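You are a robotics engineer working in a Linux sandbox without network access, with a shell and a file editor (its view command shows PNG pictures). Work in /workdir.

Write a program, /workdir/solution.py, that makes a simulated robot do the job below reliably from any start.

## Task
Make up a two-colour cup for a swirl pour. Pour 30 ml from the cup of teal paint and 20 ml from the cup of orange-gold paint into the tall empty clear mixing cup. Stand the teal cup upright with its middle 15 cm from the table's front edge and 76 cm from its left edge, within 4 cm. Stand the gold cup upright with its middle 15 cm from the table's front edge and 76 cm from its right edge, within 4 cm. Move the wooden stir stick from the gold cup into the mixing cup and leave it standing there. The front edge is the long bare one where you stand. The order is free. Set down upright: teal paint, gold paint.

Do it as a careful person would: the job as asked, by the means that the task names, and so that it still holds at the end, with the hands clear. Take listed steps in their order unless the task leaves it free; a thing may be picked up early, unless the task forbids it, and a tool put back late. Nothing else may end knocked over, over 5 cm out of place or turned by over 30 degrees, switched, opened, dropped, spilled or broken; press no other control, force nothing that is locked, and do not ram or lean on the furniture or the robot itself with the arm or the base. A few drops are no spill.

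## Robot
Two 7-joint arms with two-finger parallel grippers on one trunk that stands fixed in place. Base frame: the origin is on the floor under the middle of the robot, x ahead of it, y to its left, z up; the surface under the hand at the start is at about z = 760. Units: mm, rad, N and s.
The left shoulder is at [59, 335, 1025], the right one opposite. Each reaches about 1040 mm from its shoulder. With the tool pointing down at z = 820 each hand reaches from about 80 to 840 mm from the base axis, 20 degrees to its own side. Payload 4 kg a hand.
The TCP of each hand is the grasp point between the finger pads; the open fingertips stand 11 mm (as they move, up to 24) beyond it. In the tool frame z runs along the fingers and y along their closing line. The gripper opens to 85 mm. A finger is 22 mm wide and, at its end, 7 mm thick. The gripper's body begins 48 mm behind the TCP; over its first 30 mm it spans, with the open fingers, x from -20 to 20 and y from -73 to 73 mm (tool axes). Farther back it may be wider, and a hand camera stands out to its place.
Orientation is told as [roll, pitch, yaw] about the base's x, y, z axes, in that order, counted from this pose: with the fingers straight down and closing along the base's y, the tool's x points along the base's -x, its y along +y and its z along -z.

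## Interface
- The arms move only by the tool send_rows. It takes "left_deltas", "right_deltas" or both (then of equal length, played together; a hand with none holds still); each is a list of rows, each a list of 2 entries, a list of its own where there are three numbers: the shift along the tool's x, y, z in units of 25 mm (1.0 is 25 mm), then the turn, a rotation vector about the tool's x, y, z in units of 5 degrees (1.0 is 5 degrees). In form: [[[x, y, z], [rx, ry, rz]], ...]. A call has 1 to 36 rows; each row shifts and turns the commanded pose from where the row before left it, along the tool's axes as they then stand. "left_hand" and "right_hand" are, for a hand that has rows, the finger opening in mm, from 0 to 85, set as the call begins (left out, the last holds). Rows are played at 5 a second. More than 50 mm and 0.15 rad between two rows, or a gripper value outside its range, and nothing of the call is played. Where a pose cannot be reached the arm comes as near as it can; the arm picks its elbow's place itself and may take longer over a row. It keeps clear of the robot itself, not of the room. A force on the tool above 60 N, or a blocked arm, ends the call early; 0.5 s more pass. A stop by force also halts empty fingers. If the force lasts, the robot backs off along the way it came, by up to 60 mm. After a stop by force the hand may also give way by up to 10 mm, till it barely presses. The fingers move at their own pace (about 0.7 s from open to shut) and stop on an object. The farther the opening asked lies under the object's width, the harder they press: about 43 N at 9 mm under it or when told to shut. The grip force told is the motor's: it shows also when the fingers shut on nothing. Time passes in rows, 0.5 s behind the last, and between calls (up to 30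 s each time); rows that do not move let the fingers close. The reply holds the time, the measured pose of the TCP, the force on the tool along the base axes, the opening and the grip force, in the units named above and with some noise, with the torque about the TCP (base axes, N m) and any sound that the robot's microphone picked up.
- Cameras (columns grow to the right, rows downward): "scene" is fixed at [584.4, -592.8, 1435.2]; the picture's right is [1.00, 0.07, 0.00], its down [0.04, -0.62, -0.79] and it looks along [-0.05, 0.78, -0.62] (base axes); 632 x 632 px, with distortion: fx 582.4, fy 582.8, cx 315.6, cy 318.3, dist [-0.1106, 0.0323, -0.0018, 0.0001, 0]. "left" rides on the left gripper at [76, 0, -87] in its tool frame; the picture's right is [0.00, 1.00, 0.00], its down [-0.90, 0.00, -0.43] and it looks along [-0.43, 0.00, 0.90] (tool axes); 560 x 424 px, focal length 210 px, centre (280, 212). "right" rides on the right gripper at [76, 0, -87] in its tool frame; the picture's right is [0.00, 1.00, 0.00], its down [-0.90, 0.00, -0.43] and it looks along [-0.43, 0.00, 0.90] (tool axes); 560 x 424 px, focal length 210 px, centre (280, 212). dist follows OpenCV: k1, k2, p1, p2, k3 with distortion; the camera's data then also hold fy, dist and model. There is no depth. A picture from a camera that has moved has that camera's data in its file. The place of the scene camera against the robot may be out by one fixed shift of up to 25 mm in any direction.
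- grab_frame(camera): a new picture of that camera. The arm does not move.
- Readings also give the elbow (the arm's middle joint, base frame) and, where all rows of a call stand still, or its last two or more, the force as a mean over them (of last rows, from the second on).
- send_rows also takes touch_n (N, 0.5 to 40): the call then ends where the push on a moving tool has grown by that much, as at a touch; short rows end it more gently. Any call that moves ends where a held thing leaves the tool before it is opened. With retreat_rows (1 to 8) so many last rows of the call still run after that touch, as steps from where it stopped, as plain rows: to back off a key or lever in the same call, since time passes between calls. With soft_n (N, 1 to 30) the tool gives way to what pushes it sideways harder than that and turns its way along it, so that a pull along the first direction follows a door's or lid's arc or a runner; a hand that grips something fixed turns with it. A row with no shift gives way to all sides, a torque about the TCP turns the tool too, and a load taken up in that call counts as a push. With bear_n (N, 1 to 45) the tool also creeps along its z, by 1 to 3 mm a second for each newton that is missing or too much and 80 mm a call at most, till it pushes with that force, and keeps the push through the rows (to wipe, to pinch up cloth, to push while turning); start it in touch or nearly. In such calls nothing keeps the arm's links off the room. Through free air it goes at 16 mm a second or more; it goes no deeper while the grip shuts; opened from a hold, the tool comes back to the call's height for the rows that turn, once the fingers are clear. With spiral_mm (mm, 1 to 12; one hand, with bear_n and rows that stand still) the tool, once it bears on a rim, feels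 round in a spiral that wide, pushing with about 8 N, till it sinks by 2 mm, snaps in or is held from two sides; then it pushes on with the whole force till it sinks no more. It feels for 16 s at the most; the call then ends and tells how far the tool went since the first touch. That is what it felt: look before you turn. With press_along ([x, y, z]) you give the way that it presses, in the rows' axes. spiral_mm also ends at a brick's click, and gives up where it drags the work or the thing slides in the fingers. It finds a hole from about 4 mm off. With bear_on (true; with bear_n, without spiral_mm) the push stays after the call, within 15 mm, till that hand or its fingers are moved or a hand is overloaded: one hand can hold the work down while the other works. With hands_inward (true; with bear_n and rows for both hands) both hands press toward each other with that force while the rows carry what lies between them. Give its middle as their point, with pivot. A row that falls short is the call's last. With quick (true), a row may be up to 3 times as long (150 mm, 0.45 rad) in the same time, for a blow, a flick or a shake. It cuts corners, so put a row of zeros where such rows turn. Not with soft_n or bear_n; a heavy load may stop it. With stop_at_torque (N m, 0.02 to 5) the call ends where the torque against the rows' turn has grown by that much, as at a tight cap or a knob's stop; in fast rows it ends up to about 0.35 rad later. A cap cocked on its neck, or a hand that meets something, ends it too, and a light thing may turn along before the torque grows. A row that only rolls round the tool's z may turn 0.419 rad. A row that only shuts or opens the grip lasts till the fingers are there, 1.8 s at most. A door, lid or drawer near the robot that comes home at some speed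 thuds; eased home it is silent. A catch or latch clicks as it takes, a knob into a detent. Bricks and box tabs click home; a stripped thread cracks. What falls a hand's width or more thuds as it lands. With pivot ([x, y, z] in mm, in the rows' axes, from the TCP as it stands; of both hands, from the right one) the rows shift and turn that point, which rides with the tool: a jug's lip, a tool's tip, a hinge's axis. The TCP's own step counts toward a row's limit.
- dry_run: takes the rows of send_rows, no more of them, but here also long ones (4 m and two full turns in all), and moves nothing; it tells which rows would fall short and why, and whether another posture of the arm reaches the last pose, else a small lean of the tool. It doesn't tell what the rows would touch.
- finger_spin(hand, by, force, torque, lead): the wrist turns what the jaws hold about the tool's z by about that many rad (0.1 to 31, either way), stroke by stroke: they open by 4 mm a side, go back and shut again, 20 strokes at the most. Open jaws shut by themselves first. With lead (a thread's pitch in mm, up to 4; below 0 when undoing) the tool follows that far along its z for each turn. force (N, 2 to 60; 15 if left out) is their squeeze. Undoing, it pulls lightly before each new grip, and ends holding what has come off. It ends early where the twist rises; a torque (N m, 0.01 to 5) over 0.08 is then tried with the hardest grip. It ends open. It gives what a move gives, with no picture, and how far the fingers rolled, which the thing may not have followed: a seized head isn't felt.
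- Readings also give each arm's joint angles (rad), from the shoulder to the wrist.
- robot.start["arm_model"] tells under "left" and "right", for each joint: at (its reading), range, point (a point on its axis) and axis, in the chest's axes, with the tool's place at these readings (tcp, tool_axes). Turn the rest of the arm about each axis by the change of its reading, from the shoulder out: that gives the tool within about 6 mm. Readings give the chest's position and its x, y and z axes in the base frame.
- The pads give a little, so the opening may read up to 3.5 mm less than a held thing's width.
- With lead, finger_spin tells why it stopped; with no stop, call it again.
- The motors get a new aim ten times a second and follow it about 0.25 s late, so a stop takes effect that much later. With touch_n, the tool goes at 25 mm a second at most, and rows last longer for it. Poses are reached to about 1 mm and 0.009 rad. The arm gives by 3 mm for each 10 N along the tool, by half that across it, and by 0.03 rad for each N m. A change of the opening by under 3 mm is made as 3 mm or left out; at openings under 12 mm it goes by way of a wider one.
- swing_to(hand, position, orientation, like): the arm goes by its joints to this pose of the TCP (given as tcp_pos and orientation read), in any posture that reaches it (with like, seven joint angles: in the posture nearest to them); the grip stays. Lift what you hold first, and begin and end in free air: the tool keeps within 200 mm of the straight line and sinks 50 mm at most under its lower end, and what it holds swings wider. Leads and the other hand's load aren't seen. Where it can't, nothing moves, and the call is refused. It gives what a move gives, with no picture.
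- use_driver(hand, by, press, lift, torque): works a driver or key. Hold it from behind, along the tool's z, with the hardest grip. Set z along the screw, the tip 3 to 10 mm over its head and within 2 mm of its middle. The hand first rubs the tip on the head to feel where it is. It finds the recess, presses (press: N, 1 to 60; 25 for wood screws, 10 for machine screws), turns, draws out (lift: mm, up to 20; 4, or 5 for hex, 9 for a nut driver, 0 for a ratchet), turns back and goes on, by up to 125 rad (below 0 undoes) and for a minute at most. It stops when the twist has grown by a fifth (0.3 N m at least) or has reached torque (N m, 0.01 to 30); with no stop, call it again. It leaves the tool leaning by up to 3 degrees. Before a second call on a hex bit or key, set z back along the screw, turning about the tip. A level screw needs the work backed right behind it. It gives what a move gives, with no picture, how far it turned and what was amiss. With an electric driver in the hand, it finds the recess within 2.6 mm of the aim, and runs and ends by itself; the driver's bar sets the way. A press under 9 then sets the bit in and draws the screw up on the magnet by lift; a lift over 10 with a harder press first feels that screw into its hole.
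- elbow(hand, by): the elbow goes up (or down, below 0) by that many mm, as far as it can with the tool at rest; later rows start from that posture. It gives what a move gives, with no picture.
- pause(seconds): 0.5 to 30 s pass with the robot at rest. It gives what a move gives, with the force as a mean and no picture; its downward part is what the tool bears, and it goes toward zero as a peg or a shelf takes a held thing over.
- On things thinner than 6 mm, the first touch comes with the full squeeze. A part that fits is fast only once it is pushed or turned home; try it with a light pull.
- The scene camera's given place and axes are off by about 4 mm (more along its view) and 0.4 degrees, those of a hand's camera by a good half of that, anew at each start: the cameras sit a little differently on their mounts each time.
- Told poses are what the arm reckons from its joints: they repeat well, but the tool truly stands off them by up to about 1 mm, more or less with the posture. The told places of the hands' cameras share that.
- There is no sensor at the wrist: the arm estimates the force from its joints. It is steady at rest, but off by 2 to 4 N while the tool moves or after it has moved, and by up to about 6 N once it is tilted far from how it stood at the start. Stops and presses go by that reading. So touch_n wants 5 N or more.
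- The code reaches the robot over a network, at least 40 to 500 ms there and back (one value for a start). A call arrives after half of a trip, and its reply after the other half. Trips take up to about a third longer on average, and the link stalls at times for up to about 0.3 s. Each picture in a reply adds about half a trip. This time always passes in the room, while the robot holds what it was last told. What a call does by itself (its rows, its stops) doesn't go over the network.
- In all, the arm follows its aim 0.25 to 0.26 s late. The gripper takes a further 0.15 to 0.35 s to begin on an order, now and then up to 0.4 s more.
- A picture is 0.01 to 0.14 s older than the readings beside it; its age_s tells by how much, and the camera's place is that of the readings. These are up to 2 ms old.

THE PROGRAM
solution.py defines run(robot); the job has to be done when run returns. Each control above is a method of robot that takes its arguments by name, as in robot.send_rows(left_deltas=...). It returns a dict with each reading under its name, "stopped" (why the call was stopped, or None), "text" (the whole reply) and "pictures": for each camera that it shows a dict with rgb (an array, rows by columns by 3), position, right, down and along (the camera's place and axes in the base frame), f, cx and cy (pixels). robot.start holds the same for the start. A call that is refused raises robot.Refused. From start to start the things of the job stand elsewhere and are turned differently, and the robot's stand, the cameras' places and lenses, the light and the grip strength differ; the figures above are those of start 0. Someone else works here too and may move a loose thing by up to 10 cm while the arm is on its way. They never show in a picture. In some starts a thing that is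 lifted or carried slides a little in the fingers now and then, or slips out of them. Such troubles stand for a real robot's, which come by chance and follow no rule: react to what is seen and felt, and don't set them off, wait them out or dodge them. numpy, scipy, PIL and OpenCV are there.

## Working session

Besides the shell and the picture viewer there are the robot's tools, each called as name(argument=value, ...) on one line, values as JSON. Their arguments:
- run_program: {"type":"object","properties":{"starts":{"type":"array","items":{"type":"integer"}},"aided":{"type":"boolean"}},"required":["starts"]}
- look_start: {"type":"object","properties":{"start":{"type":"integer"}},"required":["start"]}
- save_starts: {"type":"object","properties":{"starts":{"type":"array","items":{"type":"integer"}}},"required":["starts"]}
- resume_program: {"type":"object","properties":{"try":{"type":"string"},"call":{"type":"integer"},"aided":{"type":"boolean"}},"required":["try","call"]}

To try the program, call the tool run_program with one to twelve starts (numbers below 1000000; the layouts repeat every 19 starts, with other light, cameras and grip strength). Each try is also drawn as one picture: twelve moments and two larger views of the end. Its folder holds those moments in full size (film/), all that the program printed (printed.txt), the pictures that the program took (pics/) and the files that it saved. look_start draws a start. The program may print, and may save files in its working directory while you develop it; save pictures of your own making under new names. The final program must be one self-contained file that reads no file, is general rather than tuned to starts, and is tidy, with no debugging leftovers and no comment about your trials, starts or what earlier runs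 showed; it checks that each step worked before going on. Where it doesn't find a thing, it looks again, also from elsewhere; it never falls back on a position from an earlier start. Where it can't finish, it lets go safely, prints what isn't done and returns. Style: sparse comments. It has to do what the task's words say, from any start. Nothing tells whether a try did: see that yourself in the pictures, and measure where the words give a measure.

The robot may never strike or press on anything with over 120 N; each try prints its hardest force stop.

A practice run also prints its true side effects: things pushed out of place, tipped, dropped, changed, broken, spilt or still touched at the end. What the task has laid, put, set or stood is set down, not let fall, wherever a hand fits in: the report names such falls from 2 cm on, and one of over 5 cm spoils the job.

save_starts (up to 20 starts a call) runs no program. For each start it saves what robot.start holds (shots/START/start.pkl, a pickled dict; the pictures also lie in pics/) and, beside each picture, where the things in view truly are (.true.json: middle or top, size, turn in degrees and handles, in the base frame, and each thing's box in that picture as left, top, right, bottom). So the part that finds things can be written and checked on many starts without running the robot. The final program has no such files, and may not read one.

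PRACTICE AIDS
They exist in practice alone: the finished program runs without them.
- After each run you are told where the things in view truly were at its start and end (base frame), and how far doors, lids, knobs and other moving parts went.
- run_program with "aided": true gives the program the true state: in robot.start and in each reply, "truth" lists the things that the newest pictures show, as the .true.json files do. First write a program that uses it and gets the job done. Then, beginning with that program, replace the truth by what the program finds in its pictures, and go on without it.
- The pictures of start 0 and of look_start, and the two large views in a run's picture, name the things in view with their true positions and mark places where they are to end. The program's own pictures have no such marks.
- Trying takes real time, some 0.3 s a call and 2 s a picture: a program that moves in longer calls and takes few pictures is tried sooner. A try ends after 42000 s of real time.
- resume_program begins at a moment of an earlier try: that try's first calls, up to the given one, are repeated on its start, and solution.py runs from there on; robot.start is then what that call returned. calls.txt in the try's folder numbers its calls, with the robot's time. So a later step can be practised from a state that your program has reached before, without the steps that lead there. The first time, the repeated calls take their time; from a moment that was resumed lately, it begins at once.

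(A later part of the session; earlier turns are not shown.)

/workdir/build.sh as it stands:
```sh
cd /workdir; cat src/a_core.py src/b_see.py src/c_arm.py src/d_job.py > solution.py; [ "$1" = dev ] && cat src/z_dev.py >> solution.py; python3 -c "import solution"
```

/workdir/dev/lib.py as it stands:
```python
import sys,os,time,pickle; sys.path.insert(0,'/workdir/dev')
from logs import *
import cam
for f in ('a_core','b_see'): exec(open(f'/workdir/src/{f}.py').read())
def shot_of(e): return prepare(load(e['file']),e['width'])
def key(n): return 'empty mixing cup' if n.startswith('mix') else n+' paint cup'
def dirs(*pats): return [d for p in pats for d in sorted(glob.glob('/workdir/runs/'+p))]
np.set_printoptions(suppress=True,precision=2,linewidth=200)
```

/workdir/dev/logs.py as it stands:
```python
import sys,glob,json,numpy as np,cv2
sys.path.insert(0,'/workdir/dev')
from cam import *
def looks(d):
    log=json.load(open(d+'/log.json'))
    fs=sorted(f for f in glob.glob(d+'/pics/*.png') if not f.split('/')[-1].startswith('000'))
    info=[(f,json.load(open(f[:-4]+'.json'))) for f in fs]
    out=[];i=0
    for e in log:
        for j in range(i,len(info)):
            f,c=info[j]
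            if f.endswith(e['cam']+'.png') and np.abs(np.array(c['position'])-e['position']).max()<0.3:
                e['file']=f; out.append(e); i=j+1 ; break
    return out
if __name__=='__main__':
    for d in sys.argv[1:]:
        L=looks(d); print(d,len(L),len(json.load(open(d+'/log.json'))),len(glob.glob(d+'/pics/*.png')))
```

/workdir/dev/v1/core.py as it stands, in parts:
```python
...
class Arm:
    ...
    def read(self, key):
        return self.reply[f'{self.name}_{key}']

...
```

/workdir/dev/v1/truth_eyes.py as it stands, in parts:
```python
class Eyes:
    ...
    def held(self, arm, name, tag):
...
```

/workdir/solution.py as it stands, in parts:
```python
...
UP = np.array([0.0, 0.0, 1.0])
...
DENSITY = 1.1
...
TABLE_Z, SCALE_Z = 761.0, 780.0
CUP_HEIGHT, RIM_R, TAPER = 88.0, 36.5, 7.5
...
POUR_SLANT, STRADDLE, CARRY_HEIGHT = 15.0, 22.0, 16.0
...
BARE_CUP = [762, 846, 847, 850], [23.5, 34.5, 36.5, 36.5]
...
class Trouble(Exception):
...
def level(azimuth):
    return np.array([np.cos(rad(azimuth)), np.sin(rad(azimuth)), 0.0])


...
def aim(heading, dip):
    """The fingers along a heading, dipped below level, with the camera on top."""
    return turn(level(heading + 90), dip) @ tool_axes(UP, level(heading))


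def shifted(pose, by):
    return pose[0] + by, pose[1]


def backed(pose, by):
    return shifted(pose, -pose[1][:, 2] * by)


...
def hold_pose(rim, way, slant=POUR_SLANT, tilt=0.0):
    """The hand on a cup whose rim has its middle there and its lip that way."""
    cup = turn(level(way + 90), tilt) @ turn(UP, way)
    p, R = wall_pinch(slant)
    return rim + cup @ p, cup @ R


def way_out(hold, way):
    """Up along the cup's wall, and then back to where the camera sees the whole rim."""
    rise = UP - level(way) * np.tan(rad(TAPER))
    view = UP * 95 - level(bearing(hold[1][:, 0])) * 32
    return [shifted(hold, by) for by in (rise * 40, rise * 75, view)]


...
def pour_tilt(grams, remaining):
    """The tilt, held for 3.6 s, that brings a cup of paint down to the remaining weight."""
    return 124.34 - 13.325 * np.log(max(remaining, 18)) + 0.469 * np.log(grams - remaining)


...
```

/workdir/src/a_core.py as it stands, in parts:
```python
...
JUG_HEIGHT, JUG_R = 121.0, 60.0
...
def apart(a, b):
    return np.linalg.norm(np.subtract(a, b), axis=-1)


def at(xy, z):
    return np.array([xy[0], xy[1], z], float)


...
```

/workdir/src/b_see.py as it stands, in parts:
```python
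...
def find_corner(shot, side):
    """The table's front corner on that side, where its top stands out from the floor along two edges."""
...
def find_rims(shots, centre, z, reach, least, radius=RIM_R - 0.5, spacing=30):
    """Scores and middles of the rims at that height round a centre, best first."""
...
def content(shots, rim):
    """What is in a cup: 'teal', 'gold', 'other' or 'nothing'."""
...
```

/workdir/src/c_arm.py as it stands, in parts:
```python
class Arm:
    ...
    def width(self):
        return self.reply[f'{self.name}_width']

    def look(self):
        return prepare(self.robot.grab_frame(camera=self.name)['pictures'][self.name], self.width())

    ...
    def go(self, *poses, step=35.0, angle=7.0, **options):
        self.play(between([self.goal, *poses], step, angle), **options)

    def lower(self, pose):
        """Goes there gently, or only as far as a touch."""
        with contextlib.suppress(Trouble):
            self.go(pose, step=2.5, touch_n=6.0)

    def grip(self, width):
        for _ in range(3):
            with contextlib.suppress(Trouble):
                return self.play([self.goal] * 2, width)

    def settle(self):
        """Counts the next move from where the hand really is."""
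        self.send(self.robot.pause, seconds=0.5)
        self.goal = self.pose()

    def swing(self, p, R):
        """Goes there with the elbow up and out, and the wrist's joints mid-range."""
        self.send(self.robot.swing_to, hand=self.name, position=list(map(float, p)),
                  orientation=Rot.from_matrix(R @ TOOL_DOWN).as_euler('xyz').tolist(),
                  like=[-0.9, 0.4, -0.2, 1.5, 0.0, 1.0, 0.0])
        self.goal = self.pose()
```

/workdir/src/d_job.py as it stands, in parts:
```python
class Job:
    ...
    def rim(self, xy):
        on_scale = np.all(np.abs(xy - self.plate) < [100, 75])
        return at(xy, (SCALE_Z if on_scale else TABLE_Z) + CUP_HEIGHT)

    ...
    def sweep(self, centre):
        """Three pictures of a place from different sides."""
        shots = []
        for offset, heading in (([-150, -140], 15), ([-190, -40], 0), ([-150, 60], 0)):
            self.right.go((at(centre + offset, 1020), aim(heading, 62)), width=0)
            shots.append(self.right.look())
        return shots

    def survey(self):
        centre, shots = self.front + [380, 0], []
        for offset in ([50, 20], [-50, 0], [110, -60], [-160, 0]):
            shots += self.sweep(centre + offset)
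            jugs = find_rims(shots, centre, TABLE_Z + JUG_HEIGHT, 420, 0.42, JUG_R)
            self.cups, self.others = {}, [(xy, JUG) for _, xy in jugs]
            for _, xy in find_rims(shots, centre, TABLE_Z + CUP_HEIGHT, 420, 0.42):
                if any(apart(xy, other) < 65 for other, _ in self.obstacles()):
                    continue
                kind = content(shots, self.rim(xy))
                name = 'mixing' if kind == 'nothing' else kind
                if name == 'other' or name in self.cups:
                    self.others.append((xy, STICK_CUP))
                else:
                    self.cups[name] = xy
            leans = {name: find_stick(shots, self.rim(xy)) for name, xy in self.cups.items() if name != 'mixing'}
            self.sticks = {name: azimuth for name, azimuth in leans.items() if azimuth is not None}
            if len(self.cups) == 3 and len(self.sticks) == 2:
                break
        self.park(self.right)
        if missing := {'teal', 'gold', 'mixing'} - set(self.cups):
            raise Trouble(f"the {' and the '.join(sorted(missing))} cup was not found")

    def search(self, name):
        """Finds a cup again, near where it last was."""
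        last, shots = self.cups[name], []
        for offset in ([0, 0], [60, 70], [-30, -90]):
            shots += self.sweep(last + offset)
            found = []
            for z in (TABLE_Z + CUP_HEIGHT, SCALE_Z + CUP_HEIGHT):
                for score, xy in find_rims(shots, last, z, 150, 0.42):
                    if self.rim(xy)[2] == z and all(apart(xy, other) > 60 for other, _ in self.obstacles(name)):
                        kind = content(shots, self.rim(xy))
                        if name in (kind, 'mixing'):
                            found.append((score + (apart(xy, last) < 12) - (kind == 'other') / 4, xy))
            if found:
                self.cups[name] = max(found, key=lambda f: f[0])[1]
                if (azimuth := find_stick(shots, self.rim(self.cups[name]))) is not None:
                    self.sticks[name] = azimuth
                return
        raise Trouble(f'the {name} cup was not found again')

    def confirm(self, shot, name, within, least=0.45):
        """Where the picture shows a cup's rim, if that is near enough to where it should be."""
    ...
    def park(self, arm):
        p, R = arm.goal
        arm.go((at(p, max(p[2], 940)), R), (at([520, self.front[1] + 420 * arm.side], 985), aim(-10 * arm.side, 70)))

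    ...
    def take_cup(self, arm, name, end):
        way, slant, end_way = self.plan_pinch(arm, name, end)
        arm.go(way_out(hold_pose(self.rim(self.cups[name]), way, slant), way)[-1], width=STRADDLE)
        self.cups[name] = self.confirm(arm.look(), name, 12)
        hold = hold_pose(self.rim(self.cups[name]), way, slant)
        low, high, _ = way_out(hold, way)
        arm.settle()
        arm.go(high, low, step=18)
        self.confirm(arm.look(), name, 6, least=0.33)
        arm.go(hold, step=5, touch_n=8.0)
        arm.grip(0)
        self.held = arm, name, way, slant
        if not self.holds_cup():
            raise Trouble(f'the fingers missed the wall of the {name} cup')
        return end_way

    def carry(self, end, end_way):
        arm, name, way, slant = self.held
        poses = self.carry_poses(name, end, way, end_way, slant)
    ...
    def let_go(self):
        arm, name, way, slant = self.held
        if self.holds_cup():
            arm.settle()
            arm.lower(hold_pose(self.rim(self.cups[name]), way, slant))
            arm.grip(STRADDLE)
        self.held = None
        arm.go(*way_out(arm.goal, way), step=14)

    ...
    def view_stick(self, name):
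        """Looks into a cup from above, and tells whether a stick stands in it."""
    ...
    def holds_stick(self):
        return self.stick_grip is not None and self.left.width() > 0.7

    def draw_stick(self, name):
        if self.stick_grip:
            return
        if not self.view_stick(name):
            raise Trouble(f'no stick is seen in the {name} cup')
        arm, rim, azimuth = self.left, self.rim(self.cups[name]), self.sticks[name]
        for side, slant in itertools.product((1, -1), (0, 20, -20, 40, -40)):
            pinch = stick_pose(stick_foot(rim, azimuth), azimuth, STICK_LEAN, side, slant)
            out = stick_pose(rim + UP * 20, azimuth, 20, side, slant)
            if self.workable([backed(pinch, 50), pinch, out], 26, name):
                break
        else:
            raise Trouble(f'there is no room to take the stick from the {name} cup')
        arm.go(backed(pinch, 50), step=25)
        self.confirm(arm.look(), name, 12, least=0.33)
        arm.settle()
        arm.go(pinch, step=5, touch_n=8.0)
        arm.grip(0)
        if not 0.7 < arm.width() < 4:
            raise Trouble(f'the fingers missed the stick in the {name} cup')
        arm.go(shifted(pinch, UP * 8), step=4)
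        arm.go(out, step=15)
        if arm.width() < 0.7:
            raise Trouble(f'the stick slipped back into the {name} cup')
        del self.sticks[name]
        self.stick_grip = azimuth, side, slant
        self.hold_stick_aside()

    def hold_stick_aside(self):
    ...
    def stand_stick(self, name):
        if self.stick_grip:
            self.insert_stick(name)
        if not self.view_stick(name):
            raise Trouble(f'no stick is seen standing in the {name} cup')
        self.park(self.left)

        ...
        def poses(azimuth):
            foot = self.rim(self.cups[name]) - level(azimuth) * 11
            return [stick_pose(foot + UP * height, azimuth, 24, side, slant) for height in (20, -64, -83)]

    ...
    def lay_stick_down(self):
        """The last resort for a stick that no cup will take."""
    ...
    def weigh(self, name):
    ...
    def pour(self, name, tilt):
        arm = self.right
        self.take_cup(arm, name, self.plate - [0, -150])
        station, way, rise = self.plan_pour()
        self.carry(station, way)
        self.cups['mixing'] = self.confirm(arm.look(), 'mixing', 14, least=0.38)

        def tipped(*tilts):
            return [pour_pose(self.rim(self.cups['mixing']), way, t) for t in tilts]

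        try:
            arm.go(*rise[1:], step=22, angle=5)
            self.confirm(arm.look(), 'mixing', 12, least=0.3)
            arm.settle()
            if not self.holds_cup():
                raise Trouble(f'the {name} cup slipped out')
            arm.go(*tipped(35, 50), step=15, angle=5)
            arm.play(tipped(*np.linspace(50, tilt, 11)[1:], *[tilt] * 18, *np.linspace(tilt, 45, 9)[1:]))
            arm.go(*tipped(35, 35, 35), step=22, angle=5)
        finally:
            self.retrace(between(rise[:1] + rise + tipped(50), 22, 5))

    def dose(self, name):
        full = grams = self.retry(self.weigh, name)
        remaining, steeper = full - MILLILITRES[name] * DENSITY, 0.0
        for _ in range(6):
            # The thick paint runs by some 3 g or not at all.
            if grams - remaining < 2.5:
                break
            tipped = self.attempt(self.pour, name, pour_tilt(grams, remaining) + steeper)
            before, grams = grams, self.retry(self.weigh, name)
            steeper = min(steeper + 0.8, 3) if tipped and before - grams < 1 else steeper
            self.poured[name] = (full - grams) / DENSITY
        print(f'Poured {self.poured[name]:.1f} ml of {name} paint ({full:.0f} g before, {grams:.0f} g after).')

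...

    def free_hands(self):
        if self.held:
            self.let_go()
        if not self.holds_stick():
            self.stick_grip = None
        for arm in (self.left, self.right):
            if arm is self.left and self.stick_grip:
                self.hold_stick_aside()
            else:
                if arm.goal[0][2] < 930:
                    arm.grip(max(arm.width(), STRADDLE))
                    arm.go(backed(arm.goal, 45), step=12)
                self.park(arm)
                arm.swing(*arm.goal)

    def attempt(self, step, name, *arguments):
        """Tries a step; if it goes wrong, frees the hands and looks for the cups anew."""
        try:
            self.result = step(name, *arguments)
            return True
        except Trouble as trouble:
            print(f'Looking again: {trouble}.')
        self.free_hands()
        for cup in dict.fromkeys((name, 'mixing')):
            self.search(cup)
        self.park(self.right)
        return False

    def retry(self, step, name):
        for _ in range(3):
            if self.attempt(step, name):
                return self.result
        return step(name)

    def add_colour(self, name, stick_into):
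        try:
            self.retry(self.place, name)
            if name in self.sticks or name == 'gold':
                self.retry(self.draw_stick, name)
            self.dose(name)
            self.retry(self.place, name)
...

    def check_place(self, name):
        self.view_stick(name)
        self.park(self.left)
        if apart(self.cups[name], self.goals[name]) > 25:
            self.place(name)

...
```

run_program(starts=[3,5,7,8,11,12], aided=true)

```text
start 3: the program ran to its end; ended at 455 s after 270 calls; force stops 0; side effects: none; picture: runs/021_start3/film.png
truly, at the start (base frame, mm): teal paint cup middle [771.0, 154.0, 806.0], turned -90.0 degrees; empty mixing cup middle [642.0, 15.0, 806.0], turned 111.0 degrees; bare table front top [417.0, 0.0, 760.0], turned -90.0 degrees; gold paint cup middle [784.0, -130.0, 806.0], turned -90.0 degrees; gold stir stick middle [781.0, -111.0, 831.0], turned -173.0 degrees; cup pour top [642.0, 15.0, 766.0], turned 111.0 degrees
truly, at the end (base frame, mm): teal paint cup middle [440.0, 156.0, 804.0], turned -67.0 degrees; empty mixing cup middle [642.0, 15.0, 806.0], turned 111.0 degrees; bare table front top [417.0, 0.0, 760.0], turned -90.0 degrees; gold paint cup middle [440.0, -143.0, 804.0], turned -50.0 degrees; gold stir stick middle [640.0, 37.0, 834.0], turned -174.0 degrees; cup pour top [642.0, 15.0, 766.0], turned 111.0 degrees; kitchen scale tare button middle [589.0, -555.0, 781.0], slid to -0.0 (shut 0.0, open 2.0); small riser cup middle [670.0, 550.0, 788.0], turned -90.0 degrees; kitchen scale middle [675.0, -500.0, 771.0], turned -90.0 degrees; teal stir stick middle [441.0, 178.0, 831.0], turned 176.0 degrees; copper stir stick middle [766.0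, 273.0, 830.0], turned -168.0 degrees; white stir stick middle [773.0, -248.0, 825.0], turned -103.0 degrees; copper paint cup middle [769.0, 255.0, 806.0], turned -90.0 degrees; measuring jug middle [797.0, -265.0, 822.0], turned 133.0 degrees; blank canvas middle [755.0, 635.0, 819.0], turned -90.0 degrees; drip tray middle [755.0, 635.0, 773.0], turned -90.0 degrees
truly, parts that move: spinner switch turns from -12 (shut) to 12 (open) degrees: -12 at the start, -12 to -12 on the way, -12 at the end; kitchen scale tare button slides from 0 (shut) to 2 (open) mm: -0 at the start, -0 to -0 on the way, -0 at the end; spinner plate turns from 0 (shut) to 360 (open) degrees: -0 at the start, -0 to -0 on the way, -0 at the end; gold bottle lid turns from 0 (shut) to 150 (open) degrees: 0 at the start, 0 to 0 on the way, 0 at the end
Poured 30.0 ml of teal paint (90 g before, 57 g after).
Poured 20.9 ml of gold paint (68 g before, 45 g after).
The job is done.

start 5: the program ran to its end; ended at 397 s after 238 calls; force stops 0; side effects: none; picture: runs/021_start5/film.png
truly, at the start (base frame, mm): teal paint cup middle [721.0, 104.0, 806.0], turned -90.0 degrees; empty mixing cup middle [557.0, -46.0, 806.0], turned 179.0 degrees; bare table front top [367.0, -50.0, 760.0], turned -90.0 degrees; gold paint cup middle [733.0, -180.0, 806.0], turned -90.0 degrees; gold stir stick middle [731.0, -161.0, 831.0], turned -173.0 degrees; small riser cup middle [620.0, 670.0, 788.0], turned -90.0 degrees; small riser cup middle [620.0, 500.0, 788.0], turned -90.0 degrees; blank canvas middle [705.0, 585.0, 819.0], turned -90.0 degrees; drip tray middle [705.0, 585.0, 773.0], turned -90.0 degrees; small riser cup middle [790.0, 670.0, 788.0],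 turned -90.0 degrees
truly, at the end (base frame, mm): teal paint cup middle [388.0, 104.0, 804.0], turned -58.0 degrees; empty mixing cup middle [557.0, -46.0, 806.0], turned 179.0 degrees; bare table front top [367.0, -50.0, 760.0], turned -90.0 degrees; gold paint cup middle [389.0, -193.0, 804.0], turned -39.0 degrees; gold stir stick middle [552.0, -29.0, 830.0], turned -165.0 degrees; cup pour top [557.0, -46.0, 766.0], turned 179.0 degrees; kitchen scale tare button middle [539.0, -605.0, 781.0], slid to -0.0 (shut 0.0, open 2.0); kitchen scale middle [625.0, -550.0, 771.0], turned -90.0 degrees; small riser cup middle [620.0, 500.0, 788.0], turned -90.0 degrees; copper stir stick middle [716.0, 223.0, 830.0], turned -168.0 degrees; white stir stick middle [723.0, -298.0, 825.0], turned -103.0 degrees; copper paint cup middle [719.0, 205.0, 806.0], turned -90.0 degrees; measuring jug middle [747.0, -315.0, 822.0], turned 133.0 degrees; teal stir stick middle [385.0, 123.0, 828.0], turned -176.0 degrees; blank canvas middle [705.0, 585.0, 819.0], turned -90.0 degrees; small riser cup middle [790.0, 500.0, 788.0], turned -90.0 degrees
truly, parts that move: spinner switch turns from -12 (shut) to 12 (open) degrees: -12 at the start, -12 to -12 on the way, -12 at the end; kitchen scale tare button slides from 0 (shut) to 2 (open) mm: -0 at the start, -0 to -0 on the way, -0 at the end; spinner plate turns from 0 (shut) to 360 (open) degrees: -0 at the start, -0 to -0 on the way, -0 at the end; gold bottle lid turns from 0 (shut) to 150 (open) degrees: 0 at the start, 0 to 0 on the way, 0 at the end
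Poured 30.0 ml of teal paint (68 g before, 35 g after).
Poured 20.0 ml of gold paint (61 g before, 39 g after).
The job is done.

start 7: the program ran to its end; ended at 411 s after 238 calls; force stops 0; side effects: none; picture: runs/021_start7/film.png
truly, at the start (base frame, mm): teal paint cup middle [721.0, 104.0, 806.0], turned -90.0 degrees; empty mixing cup middle [599.0, -31.0, 806.0], turned 90.0 degrees; bare table front top [367.0, -50.0, 760.0], turned -90.0 degrees; gold paint cup middle [733.0, -180.0, 806.0], turned -90.0 degrees; gold stir stick middle [731.0, -161.0, 831.0], turned -173.0 degrees; cup pour top [599.0, -31.0, 766.0], turned 90.0 degrees; white stir stick middle [723.0, -298.0, 825.0], turned -103.0 degrees; berry stir stick middle [723.0, -69.0, 831.0], turned -171.0 degrees
truly, at the end (base frame, mm): teal paint cup middle [393.0, 102.0, 804.0], turned -92.0 degrees; empty mixing cup middle [599.0, -31.0, 806.0], turned 90.0 degrees; bare table front top [367.0, -50.0, 760.0], turned -90.0 degrees; gold paint cup middle [393.0, -193.0, 804.0], turned -91.0 degrees; gold stir stick middle [596.0, -10.0, 833.0], turned -172.0 degrees; cup pour top [599.0, -31.0, 766.0], turned 90.0 degrees; kitchen scale tare button middle [539.0, -605.0, 781.0], slid to -0.0 (shut 0.0, open 2.0); kitchen scale middle [625.0, -550.0, 771.0], turned -90.0 degrees; small riser cup middle [620.0, 500.0, 788.0], turned -90.0 degrees; copper stir stick middle [716.0, 223.0, 830.0], turned -168.0 degrees; white stir stick middle [723.0, -298.0, 825.0], turned -103.0 degrees; copper paint cup middle [719.0, 205.0, 806.0], turned -90.0 degrees; measuring jug middle [747.0, -315.0, 822.0], turned 133.0 degrees; teal stir stick middle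 [392.0, 120.0, 828.0], turned -180.0 degrees; blank canvas middle [705.0, 585.0, 819.0], turned -90.0 degrees; drip tray middle [705.0, 585.0, 773.0], turned -90.0 degrees
truly, parts that move: kitchen scale tare button slides from 0 (shut) to 2 (open) mm: -0 at the start, -0 to -0 on the way, -0 at the end; spinner plate turns from 0 (shut) to 360 (open) degrees: -0 at the start, -0 to -0 on the way, -0 at the end; spinner switch turns from -12 (shut) to 12 (open) degrees: -12 at the start, -12 to -12 on the way, -12 at the end; gold bottle lid turns from 0 (shut) to 150 (open) degrees: 0 at the start, 0 to 0 on the way, 0 at the end
Poured 29.1 ml of teal paint (67 g before, 35 g after).
Poured 19.1 ml of gold paint (68 g before, 47 g after).
The job is done.

start 8: the program ran to its end; ended at 378 s after 238 calls; force stops 0; side effects: none; picture: runs/021_start8/film.png
truly, at the start (base frame, mm): teal paint cup middle [771.0, 154.0, 806.0], turned -90.0 degrees; empty mixing cup middle [614.0, 17.0, 806.0], turned 97.0 degrees; bare table front top [417.0, 0.0, 760.0], turned -90.0 degrees; gold paint cup middle [784.0, -130.0, 806.0], turned -90.0 degrees; gold stir stick middle [781.0, -111.0, 831.0], turned -173.0 degrees; cup pour top [614.0, 17.0, 766.0], turned 97.0 degrees; teal stir stick middle [773.0, 174.0, 831.0], turned 176.0 degrees; copper stir stick middle [766.0, 274.0, 831.0], turned -169.0 degrees; white stir stick middle [773.0, -248.0, 825.0], turned -103.0 degrees
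truly, at the end (base frame, mm): teal paint cup middle [442.0, 151.0, 804.0], turned -81.0 degrees; empty mixing cup middle [614.0, 17.0, 806.0], turned 97.0 degrees; bare table front top [417.0, 0.0, 760.0], turned -90.0 degrees; gold paint cup middle [442.0, -146.0, 804.0], turned -78.0 degrees; gold stir stick middle [612.0, 38.0, 833.0], turned -174.0 degrees; cup pour top [614.0, 17.0, 766.0], turned 97.0 degrees; kitchen scale tare button middle [589.0, -555.0, 781.0], slid to -0.0 (shut 0.0, open 2.0); kitchen scale middle [675.0, -500.0, 771.0], turned -90.0 degrees; small riser cup middle [670.0, 550.0, 788.0], turned -90.0 degrees; teal stir stick middle [440.0, 169.0, 828.0], turned -174.0 degrees; copper stir stick middle [766.0, 273.0, 830.0], turned -169.0 degrees; white stir stick middle [773.0, -248.0, 825.0], turned -103.0 degrees; copper paint cup middle [769.0, 255.0, 806.0], turned -90.0 degrees; measuring jug middle [797.0, -265.0, 822.0], turned 133.0 degrees; blank canvas middle [755.0, 635.0, 819.0], turned -90.0 degrees; drip tray middle [755.0, 635.0, 773.0], turned -90.0 degrees
truly, parts that move: spinner switch turns from -12 (shut) to 12 (open) degrees: -12 at the start, -12 to -12 on the way, -12 at the end; kitchen scale tare button slides from 0 (shut) to 2 (open) mm: -0 at the start, -0 to -0 on the way, -0 at the end; spinner plate turns from 0 (shut) to 360 (open) degrees: -0 at the start, -0 to -0 on the way, -0 at the end; gold bottle lid turns from 0 (shut) to 150 (open) degrees: 0 at the start, 0 to 0 on the way, 0 at the end
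Poured 30.0 ml of teal paint (75 g before, 42 g after).
Poured 20.0 ml of gold paint (70 g before, 48 g after).
The job is done.

start 11: the program ran to its end; ended at 400 s after 238 calls; force stops 0; side effects: none; picture: runs/021_start11/film.png
truly, at the start (base frame, mm): teal paint cup middle [771.0, 154.0, 806.0], turned -90.0 degrees; empty mixing cup middle [613.0, -18.0, 806.0], turned -96.0 degrees; bare table front top [417.0, 0.0, 760.0], turned -90.0 degrees; gold paint cup middle [784.0, -130.0, 806.0], turned -90.0 degrees; gold stir stick middle [781.0, -111.0, 831.0], turned -173.0 degrees; cup pour top [613.0, -18.0, 766.0], turned -96.0 degrees
truly, at the end (base frame, mm): teal paint cup middle [439.0, 151.0, 804.0], turned -74.0 degrees; empty mixing cup middle [613.0, -18.0, 806.0], turned -96.0 degrees; bare table front top [417.0, 0.0, 760.0], turned -90.0 degrees; gold paint cup middle [438.0, -147.0, 804.0], turned -62.0 degrees; gold stir stick middle [610.0, 4.0, 834.0], turned -173.0 degrees; cup pour top [613.0, -18.0, 766.0], turned -96.0 degrees; kitchen scale tare button middle [589.0, -555.0, 781.0], slid to -0.0 (shut 0.0, open 2.0); kitchen scale middle [675.0, -500.0, 771.0], turned -90.0 degrees; small riser cup middle [670.0, 550.0, 788.0], turned -90.0 degrees; teal stir stick middle [446.0, 169.0, 828.0], turned 163.0 degrees; copper stir stick middle [766.0, 273.0, 830.0], turned -168.0 degrees; white stir stick middle [773.0, -248.0, 825.0], turned -103.0 degrees; copper paint cup middle [769.0, 255.0, 806.0], turned -90.0 degrees; measuring jug middle [797.0, -265.0, 822.0], turned 133.0 degrees; blank canvas middle [755.0, 635.0, 819.0], turned -90.0 degrees; drip tray middle [755.0, 635.0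, 773.0], turned -90.0 degrees
truly, parts that move: spinner switch turns from -12 (shut) to 12 (open) degrees: -12 at the start, -12 to -12 on the way, -12 at the end; kitchen scale tare button slides from 0 (shut) to 2 (open) mm: -0 at the start, -0 to -0 on the way, -0 at the end; spinner plate turns from 0 (shut) to 360 (open) degrees: -0 at the start, -0 to -0 on the way, -0 at the end; gold bottle lid turns from 0 (shut) to 150 (open) degrees: 0 at the start, 0 to 0 on the way, 0 at the end
Poured 29.1 ml of teal paint (73 g before, 41 g after).
Poured 19.1 ml of gold paint (63 g before, 42 g after).
The job is done.

start 12: the program ran to its end; ended at 374 s after 238 calls; force stops 0; side effects: none; picture: runs/021_start12/film.png
truly, at the start (base frame, mm): teal paint cup middle [771.0, 154.0, 806.0], turned -90.0 degrees; empty mixing cup middle [650.0, -17.0, 806.0], turned -121.0 degrees; bare table front top [417.0, 0.0, 760.0], turned -90.0 degrees; gold paint cup middle [784.0, -130.0, 806.0], turned -90.0 degrees; gold stir stick middle [781.0, -111.0, 831.0], turned -173.0 degrees; cup pour top [650.0, -17.0, 766.0], turned -121.0 degrees
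truly, at the end (base frame, mm): teal paint cup middle [439.0, 151.0, 804.0], turned -76.0 degrees; empty mixing cup middle [651.0, -18.0, 806.0], turned -121.0 degrees; bare table front top [417.0, 0.0, 760.0], turned -90.0 degrees; gold paint cup middle [438.0, -150.0, 804.0], turned -66.0 degrees; gold stir stick middle [648.0, 5.0, 833.0], turned -175.0 degrees; cup pour top [651.0, -18.0, 766.0], turned -121.0 degrees; kitchen scale tare button middle [589.0, -555.0, 781.0], slid to -0.0 (shut 0.0, open 2.0); kitchen scale middle [675.0, -500.0, 771.0], turned -90.0 degrees; teal stir stick middle [441.0, 170.0, 828.0], turned 177.0 degrees; copper stir stick middle [766.0, 273.0, 830.0], turned -169.0 degrees; copper paint cup middle [769.0, 255.0, 806.0], turned -90.0 degrees; white stir stick middle [774.0, -247.0, 825.0], turned -103.0 degrees; measuring jug middle [797.0, -265.0, 822.0], turned 133.0 degrees; drip tray middle [755.0, 635.0, 773.0], turned -90.0 degrees; spinner switch middle [558.0, -760.0, 784.0], turned to -12.0 degrees (shut -12.0, open 12.0); spinner plate middle [715.0, -760.0, 819.0], turned to -0.0 degrees (shut 0.0, open 360.0)
truly, parts that move: spinner switch turns from -12 (shut) to 12 (open) degrees: -12 at the start, -12 to -12 on the way, -12 at the end; kitchen scale tare button slides from 0 (shut) to 2 (open) mm: -0 at the start, -0 to -0 on the way, -0 at the end; spinner plate turns from 0 (shut) to 360 (open) degrees: -0 at the start, -0 to -0 on the way, -0 at the end; gold bottle lid turns from 0 (shut) to 150 (open) degrees: 0 at the start, 0 to 0 on the way, 0 at the end
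Poured 28.2 ml of teal paint (83 g before, 52 g after).
Poured 19.1 ml of gold paint (64 g before, 43 g after).
The job is done.
```

View /workdir/runs/021_start3/film.png

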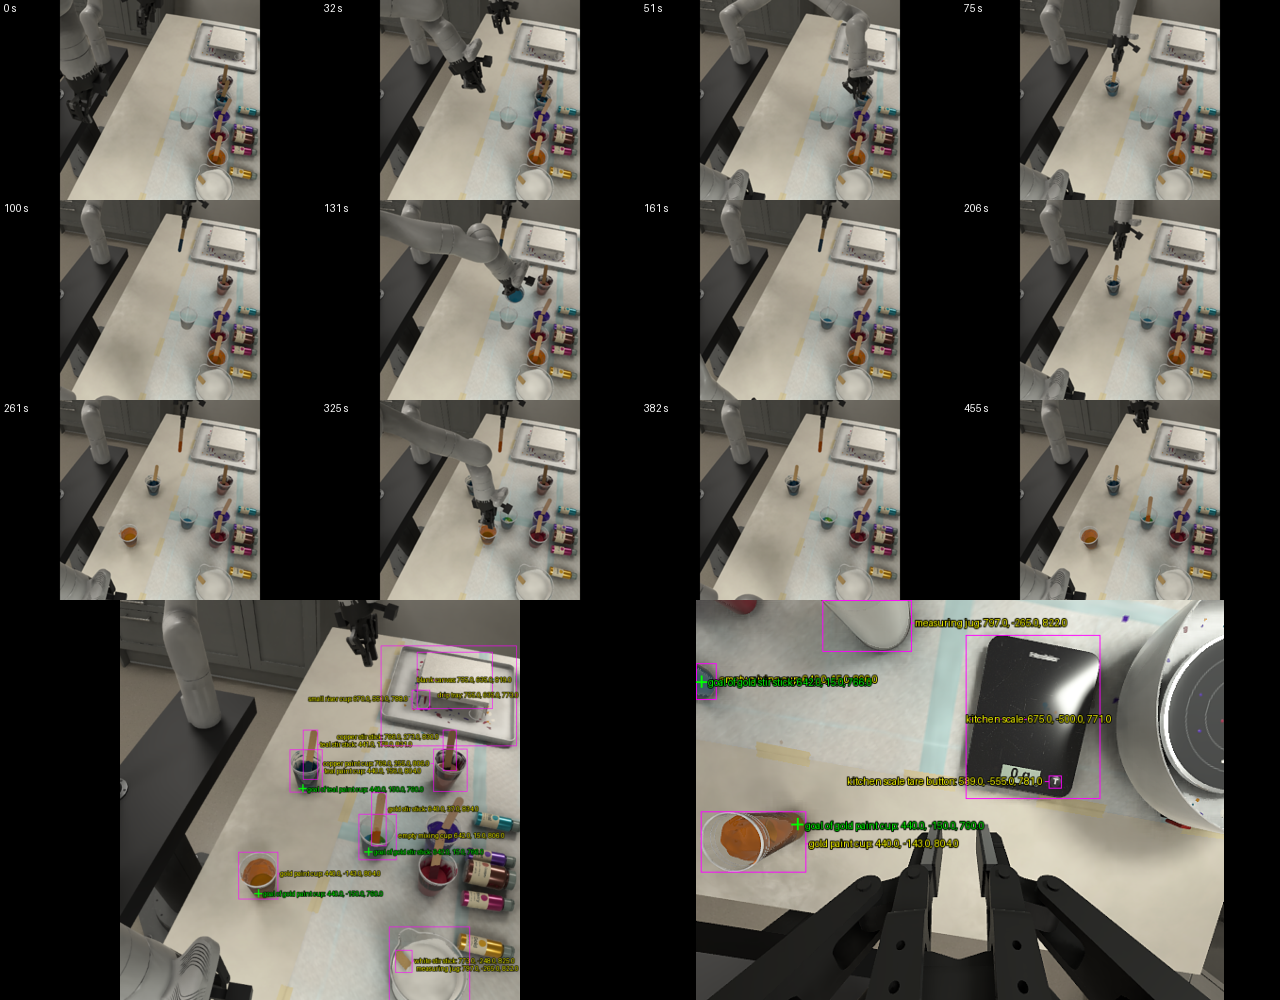

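```bash
cd /workdir; cat > dev/t_conf.py <<'E'
exec(open('/workdir/dev/lib.py').read())
res={}
for d in dirs(*sys.argv[1:]):
    A=looks(d)
    S=[shot_of(e) for e in A if e['tag']=='sweep'][:3]; cs=[find_corner(shot_of(e),1 if e['cam']=='left' else -1) for e in A if e['tag']=='measure_table']; tab=(cs[0]+cs[-1])/2; c=tab+[380,0]
    out=[f'J{s:.2f}' for s,xy in find_rims(S,c,882,420,.3,JUG_R)]
    for s,xy in find_rims(S,c,849,420,.33)[:8]:
        k=content(S,at(xy,849)); out.append(f'{k[:4]}{s:.2f}'+(f'{(xy-tab).astype(int)}' if k=='nothing' else ''))
    print(d.split('start')[1],[sum(e['tag']==t for e in A) for t in('measure_table','find_scale','sweep','weigh')],*out)
    for e in A:
        if 'confirm' not in e: continue
        n,within,least,z=e['confirm']; xy=np.array(e['cups'][n]); R=find_rims([shot_of(e)],xy,z,45,.1,spacing=4)
        ok=[(s,p) for s,p in R if apart(p,xy)<=within]
        if not ok: print('none',e['file']); continue
        s,p=ok[0]; other=max([s2 for s2,p2 in R if apart(p2,p)>4]+[0])
        err=apart(p,e['truth'][key(n)]['centre'][:2]) if e['truth'] else 0
        res.setdefault((e['tag'],within,least,n=='mixing',z),[]).append((s,s-other,apart(p,xy),err))
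for k,v in sorted(res.items()):
    v=np.array(v); print(k,len(v),'score min %.2f med %.2f margin %.2f shift %.1f err %.1f'%(v[:,0].min(),np.median(v[:,0]),v[:,1].min(),v[:,2].max(),v[:,3].max()))
E
python3 dev/t_conf.py '021_*'
```

```text
11 [2, 1, 3, 12] J0.67 J0.40 gold0.83 noth0.83[325 -20] othe0.75 teal0.73 othe0.70 othe0.59 othe0.40 noth0.38[ 493 -269]
12 [2, 1, 3, 12] J0.66 J0.38 gold0.84 othe0.77 noth0.70[363 -17] teal0.68 othe0.67 othe0.51 noth0.37[ 498 -268] noth0.34[ 426 -353]
3 [2, 1, 3, 15] J0.69 J0.41 gold0.84 othe0.77 noth0.71[351  12] othe0.70 teal0.70 othe0.49 othe0.42 noth0.38[ 504 -268]
5 [2, 1, 3, 12] J0.66 J0.40 gold0.84 noth0.81[321   1] othe0.75 teal0.75 othe0.69 othe0.56 noth0.42[ 499 -272] othe0.41
7 [2, 1, 3, 12] J0.69 J0.41 gold0.85 noth0.79[354  17] othe0.77 teal0.72 othe0.69 othe0.55 noth0.37[ 489 -267] othe0.36
8 [2, 1, 3, 12] J0.63 J0.41 noth0.80[321  18] gold0.77 othe0.74 othe0.68 teal0.68 othe0.52 noth0.38[ 490 -265] othe0.37
('draw_stick', 12, 0.33, False, 849.0) 12 score min 0.70 med 0.90 margin 0.30 shift 3.2 err 6.4
('insert_stick', 14, 0.4, False, 849.0) 6 score min 0.71 med 0.79 margin 0.19 shift 5.8 err 4.3
('insert_stick', 14, 0.4, True, 849.0) 6 score min 0.66 med 0.76 margin 0.32 shift 4.0 err 4.2
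('move_cup', 35, 0.45, False, 849.0) 24 score min 0.75 med 0.79 margin 0.14 shift 10.0 err 4.1
('move_cup', 35, 0.45, False, 868.0) 25 score min 0.91 med 0.99 margin 0.00 shift 22.0 err 5.5
('pour', 12, 0.3, True, 849.0) 13 score min 0.50 med 0.58 margin 0.19 shift 9.4 err 4.4
('pour', 14, 0.38, True, 849.0) 13 score min 0.51 med 0.73 margin 0.00 shift 5.0 err 5.5
('take_cup', 6, 0.33, False, 849.0) 24 score min 0.53 med 0.68 margin 0.09 shift 2.2 err 4.7
('take_cup', 6, 0.33, False, 868.0) 25 score min 0.76 med 0.80 margin 0.13 shift 4.1 err 4.3
('take_cup', 12, 0.45, False, 849.0) 24 score min 0.76 med 0.83 margin 0.17 shift 6.7 err 4.1
('take_cup', 12, 0.45, False, 868.0) 25 score min 0.96 med 1.01 margin 0.60 shift 6.1 err 5.2
('view_stick', 14, 0.45, False, 849.0) 36 score min 0.61 med 0.79 margin 0.18 shift 6.4 err 5.3
('view_stick', 14, 0.45, True, 849.0) 6 score min 0.74 med 0.78 margin 0.45 shift 2.2 err 4.9
```

```bash
cd /workdir; python3 - <<'E'
def sub(s,a,b):
    assert s.count(a)==1,(s.count(a),a); return s.replace(a,b)
s=open('src/c_arm.py').read()
s=sub(s,'''    def grip(self, width):''','''    @contextlib.contextmanager
    def or_back_to(self, *poses):
        """Backs out through these poses if the work at hand goes wrong."""
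        try:
            yield
        except Trouble:
            self.go(*poses, step=14)
            raise

    def grip(self, width):''')
open('src/c_arm.py','w').write(s)
s=open('src/d_job.py').read()
s=sub(s,'''        """Three pictures of a place from different sides."""
        shots = []
        for offset, heading in (([-150, -140], 15), ([-190, -40], 0), ([-150, 60], 0)):
            self.right.go((at(centre + offset, 1020), aim(heading, 62)), width=0)
            shots.append(self.right.look())
        return shots
''','''        """Three pictures of a place from different sides, or from as near as the right hand gets."""
        shots = []
        for offset, heading in (([-150, -140], 15), ([-190, -40], 0), ([-150, 60], 0)):
            xy = np.clip(centre + offset, [230, -720], [720, self.front[1] + 190])
            with contextlib.suppress(Trouble):
                self.right.go((at(xy, 1020), aim(heading, 62)), width=0)
            shots.append(self.right.look())
        return shots
''')
s=sub(s,"420, 0.42, JUG_R)","420, 0.5, JUG_R)")
s=sub(s,"for _, xy in find_rims(shots, centre, TABLE_Z + CUP_HEIGHT, 420, 0.42):","for score, xy in find_rims(shots, centre, TABLE_Z + CUP_HEIGHT, 420, 0.44):")
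s=sub(s,"if name == 'other' or name in self.cups:","if name == 'other' or name in self.cups or score < 0.5:")
s=sub(s,"find_rims(shots, last, z, 150, 0.42)","find_rims(shots, last, z, 150, 0.46)")
s=sub(s,'''        low, high, _ = way_out(hold, way)
        arm.settle()
        arm.go(high, low, step=18)
        self.confirm(arm.look(), name, 6, least=0.33)
        arm.go(hold, step=5, touch_n=8.0)
''','''        low, high, view = way_out(hold, way)
        arm.settle()
        with arm.or_back_to(high, view):
            arm.go(high, low, step=18)
            self.confirm(arm.look(), name, 7, least=0.35)
            arm.go(hold, step=5, touch_n=8.0)
''')
s=sub(s,'''            arm.lower(hold_pose(self.rim(self.cups[name]), way, slant))
            arm.grip(STRADDLE)
''','''            arm.lower(hold_pose(self.rim(self.cups[name]), way, slant))
        arm.grip(STRADDLE)
''')
s=sub(s,'''        if self.stick_grip:
            return
        if not self.view_stick(name):
            raise Trouble(f'no stick is seen in the {name} cup')
''','''        """Takes the stick out of a cup, if one is in it, and holds it aside."""
        if self.stick_grip:
            return
        if not self.view_stick(name):
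            print(f'No stick is in the {name} cup.')
            return self.park(self.left)
''')
s=sub(s,'''        self.confirm(arm.look(), name, 12, least=0.33)
        arm.settle()
        arm.go(pinch, step=5, touch_n=8.0)
        arm.grip(0)
        if not 0.7 < arm.width() < 4:
            raise Trouble(f'the fingers missed the stick in the {name} cup')
        arm.go(shifted(pinch, UP * 8), step=4)
        arm.go(out, step=15)
        if arm.width() < 0.7:
            raise Trouble(f'the stick slipped back into the {name} cup')
        del self.sticks[name]
        self.stick_grip = azimuth, side, slant
''','''        self.confirm(arm.look(), name, 12)
        arm.settle()
        with arm.or_back_to(backed(pinch, 50)):
            arm.go(pinch, step=5, touch_n=8.0)
            arm.grip(0)
            if not 0.7 < arm.width() < 4:
                arm.grip(26)
                raise Trouble(f'the fingers missed the stick in the {name} cup')
        del self.sticks[name]
        self.stick_grip = azimuth, side, slant
        arm.go(shifted(pinch, UP * 8), step=4)
        arm.go(out, step=15)
        if not self.holds_stick():
            raise Trouble(f'the stick slipped back into the {name} cup')
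''')
s=sub(s,"self.take_cup(arm, name, self.plate - [0, -150])","self.take_cup(arm, name, self.cups[name])")
s=sub(s,'''            tipped = self.attempt(self.pour, name, pour_tilt(grams, remaining) + steeper)
            before, grams = grams, self.retry(self.weigh, name)
            steeper = min(steeper + 0.8, 3) if tipped and before - grams < 1 else steeper
            self.poured[name] = (full - grams) / DENSITY
''','''            try:
                self.pour(name, pour_tilt(grams, remaining) + steeper)
                tipped = True
            except Trouble as trouble:
                self.recover(name, trouble)
                tipped = False
            before, grams = grams, self.retry(self.weigh, name)
            self.poured[name] = (full - grams) / DENSITY
            if tipped and before - grams < 1:
                steeper += 0.8
''')
a=s.index("    def free_hands(self):"); b=s.index("    def check_place")
s=s[:a]+'''    def free_hands(self):
        if self.held:
            self.let_go()
        if self.holds_stick():
            self.hold_stick_aside()
        else:
            self.stick_grip = None
        for arm in [self.right] if self.stick_grip else [self.left, self.right]:
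            self.park(arm)
            arm.swing(*arm.goal)

    def recover(self, name, trouble):
        print(f'Looking again: {trouble}.')
        self.free_hands()
        for cup in dict.fromkeys((name, 'mixing')):
            self.search(cup)
        self.park(self.right)

    def retry(self, step, name):
        for _ in range(3):
            try:
                return step(name)
            except Trouble as trouble:
                self.recover(name, trouble)
        return step(name)

    def add_colour(self, name, stick_into):
        try:
            self.retry(self.place, name)
            self.retry(self.draw_stick, name)
            self.dose(name)
            self.retry(self.place, name)
            if self.stick_grip:
                self.retry(self.stand_stick, stick_into)
        except Trouble as trouble:
            print(f'Giving up on the {name} cup: {trouble}.')
            self.free_hands()
            for cup in (stick_into, name):
                with contextlib.suppress(Trouble):
                    if self.holds_stick():
                        self.stand_stick(cup)
            if self.holds_stick():
                self.lay_stick_down()
            self.free_hands()

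'''+s[b:]
open('src/d_job.py','w').write(s)
E
cat > src/y_faults.py <<'E'


# ---- fault injection
_F = {}
def _once(method, when, action):
    orig = getattr(Job, method); done = []
    def f(self, *a, **k):
        if not done and when(self, *a):
            done.append(1); print('FAULT', method); action(self, *a)
        return orig(self, *a, **k)
    setattr(Job, method, f)
def _shift(cup, by):
    def act(self, *a): self.cups[cup] = self.cups[cup] + by
    return act
def _drop_cup(self, end, end_way):
    arm = self.held[0]; go = arm.go; n = [0]
    def bad(*poses, **k):
        if len(poses) > 4:
            arm.go = go; h = len(poses) // 2
            go(*poses[:h], **k); arm.grip(22); go(shifted(arm.goal, UP * 22)); arm.grip(0); raise Trouble('injected drop')
        return go(*poses, **k)
    arm.go = bad
def _miss_stick(self, name):
    global find_stick
    orig = find_stick
    def bad(shots, rim):
        global find_stick
        find_stick = orig; return orig(shots, rim) + 55
    find_stick = bad
def _miss_cup(self, arm, name, end):
    orig = self.confirm; n = [0]
    def bad(shot, name, *a, **k):
        n[0] += 1
        if n[0] == 1: return orig(shot, name, *a, **k) + level(-65)[:2] * 12.5
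        del self.confirm; return self.cups[name]
    self.confirm = bad
def _no_insert(self, *a):
    def bad(name): raise Trouble('injected no insert')
    self.insert_stick = bad
def _spill(self, name):
    true = self.cups['mixing']; g0 = self.weigh(name); self.others.append((true, BARE_CUP)); self.cups['mixing'] = true + [-130, 0]
    self.confirm = lambda shot, n, *a, **k: self.cups[n] if n == 'mixing' else Job.confirm(self, shot, n, *a, **k)
    self.pour(name, 86); del self.confirm; self.cups['mixing'] = true; self.others.pop(); print('SPILL', g0, self.weigh(name))
def _scale_off(self, name):
    self.plate = self.plate + [10, 30]; self.display = self.display[0] + [10, 30], self.display[1]
_run = run
def run(robot):
    x = round([t for t in robot.start['truth'] if t['name'] == 'empty mixing cup'][0]['centre'][0])
    is_ = lambda n: (lambda self, *a: n in a)
    if x == 642:
        _once('place', is_('teal'), _shift('teal', [-70, 30])); _once('pour', is_('teal'), _shift('mixing', [-40, 60])); _once('stand_stick', is_('mixing'), _shift('mixing', [50, -60]))
    if x == 557:
        _once('draw_stick', is_('teal'), _shift('teal', [40, -70])); _once('pour', is_('gold'), _shift('gold', [20, 25])); _once('place', is_('gold'), _shift('gold', [-25, 15])); _once('pour', is_('teal'), _shift('mixing', [15, -25]))
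    if x == 599:
        _once('draw_stick', is_('gold'), _miss_stick); _once('carry', lambda self, *a: self.held[1] == 'teal' and self.stick_grip, _drop_cup); _once('weigh', is_('gold'), _scale_off)
    if x == 614:
        _once('take_cup', lambda self, *a: 'teal' in a and self.stick_grip, _miss_cup); _once('stand_stick', is_('mixing'), _no_insert)
    if x == 613:
        _once('place', lambda self, n: n == 'teal' and self.stick_grip, _spill)
        def off(self, name): self.goals['teal'] = self.goals['teal'] + [30, 50]; self.goals['gold'] = self.goals['gold'] + [-30, 40]
        _once('check_place', is_('teal'), off)
    _run(robot)
E
sh build.sh dev; cat src/y_faults.py >> solution.py; python3 -c "import solution"
```

```text
(no output)
```

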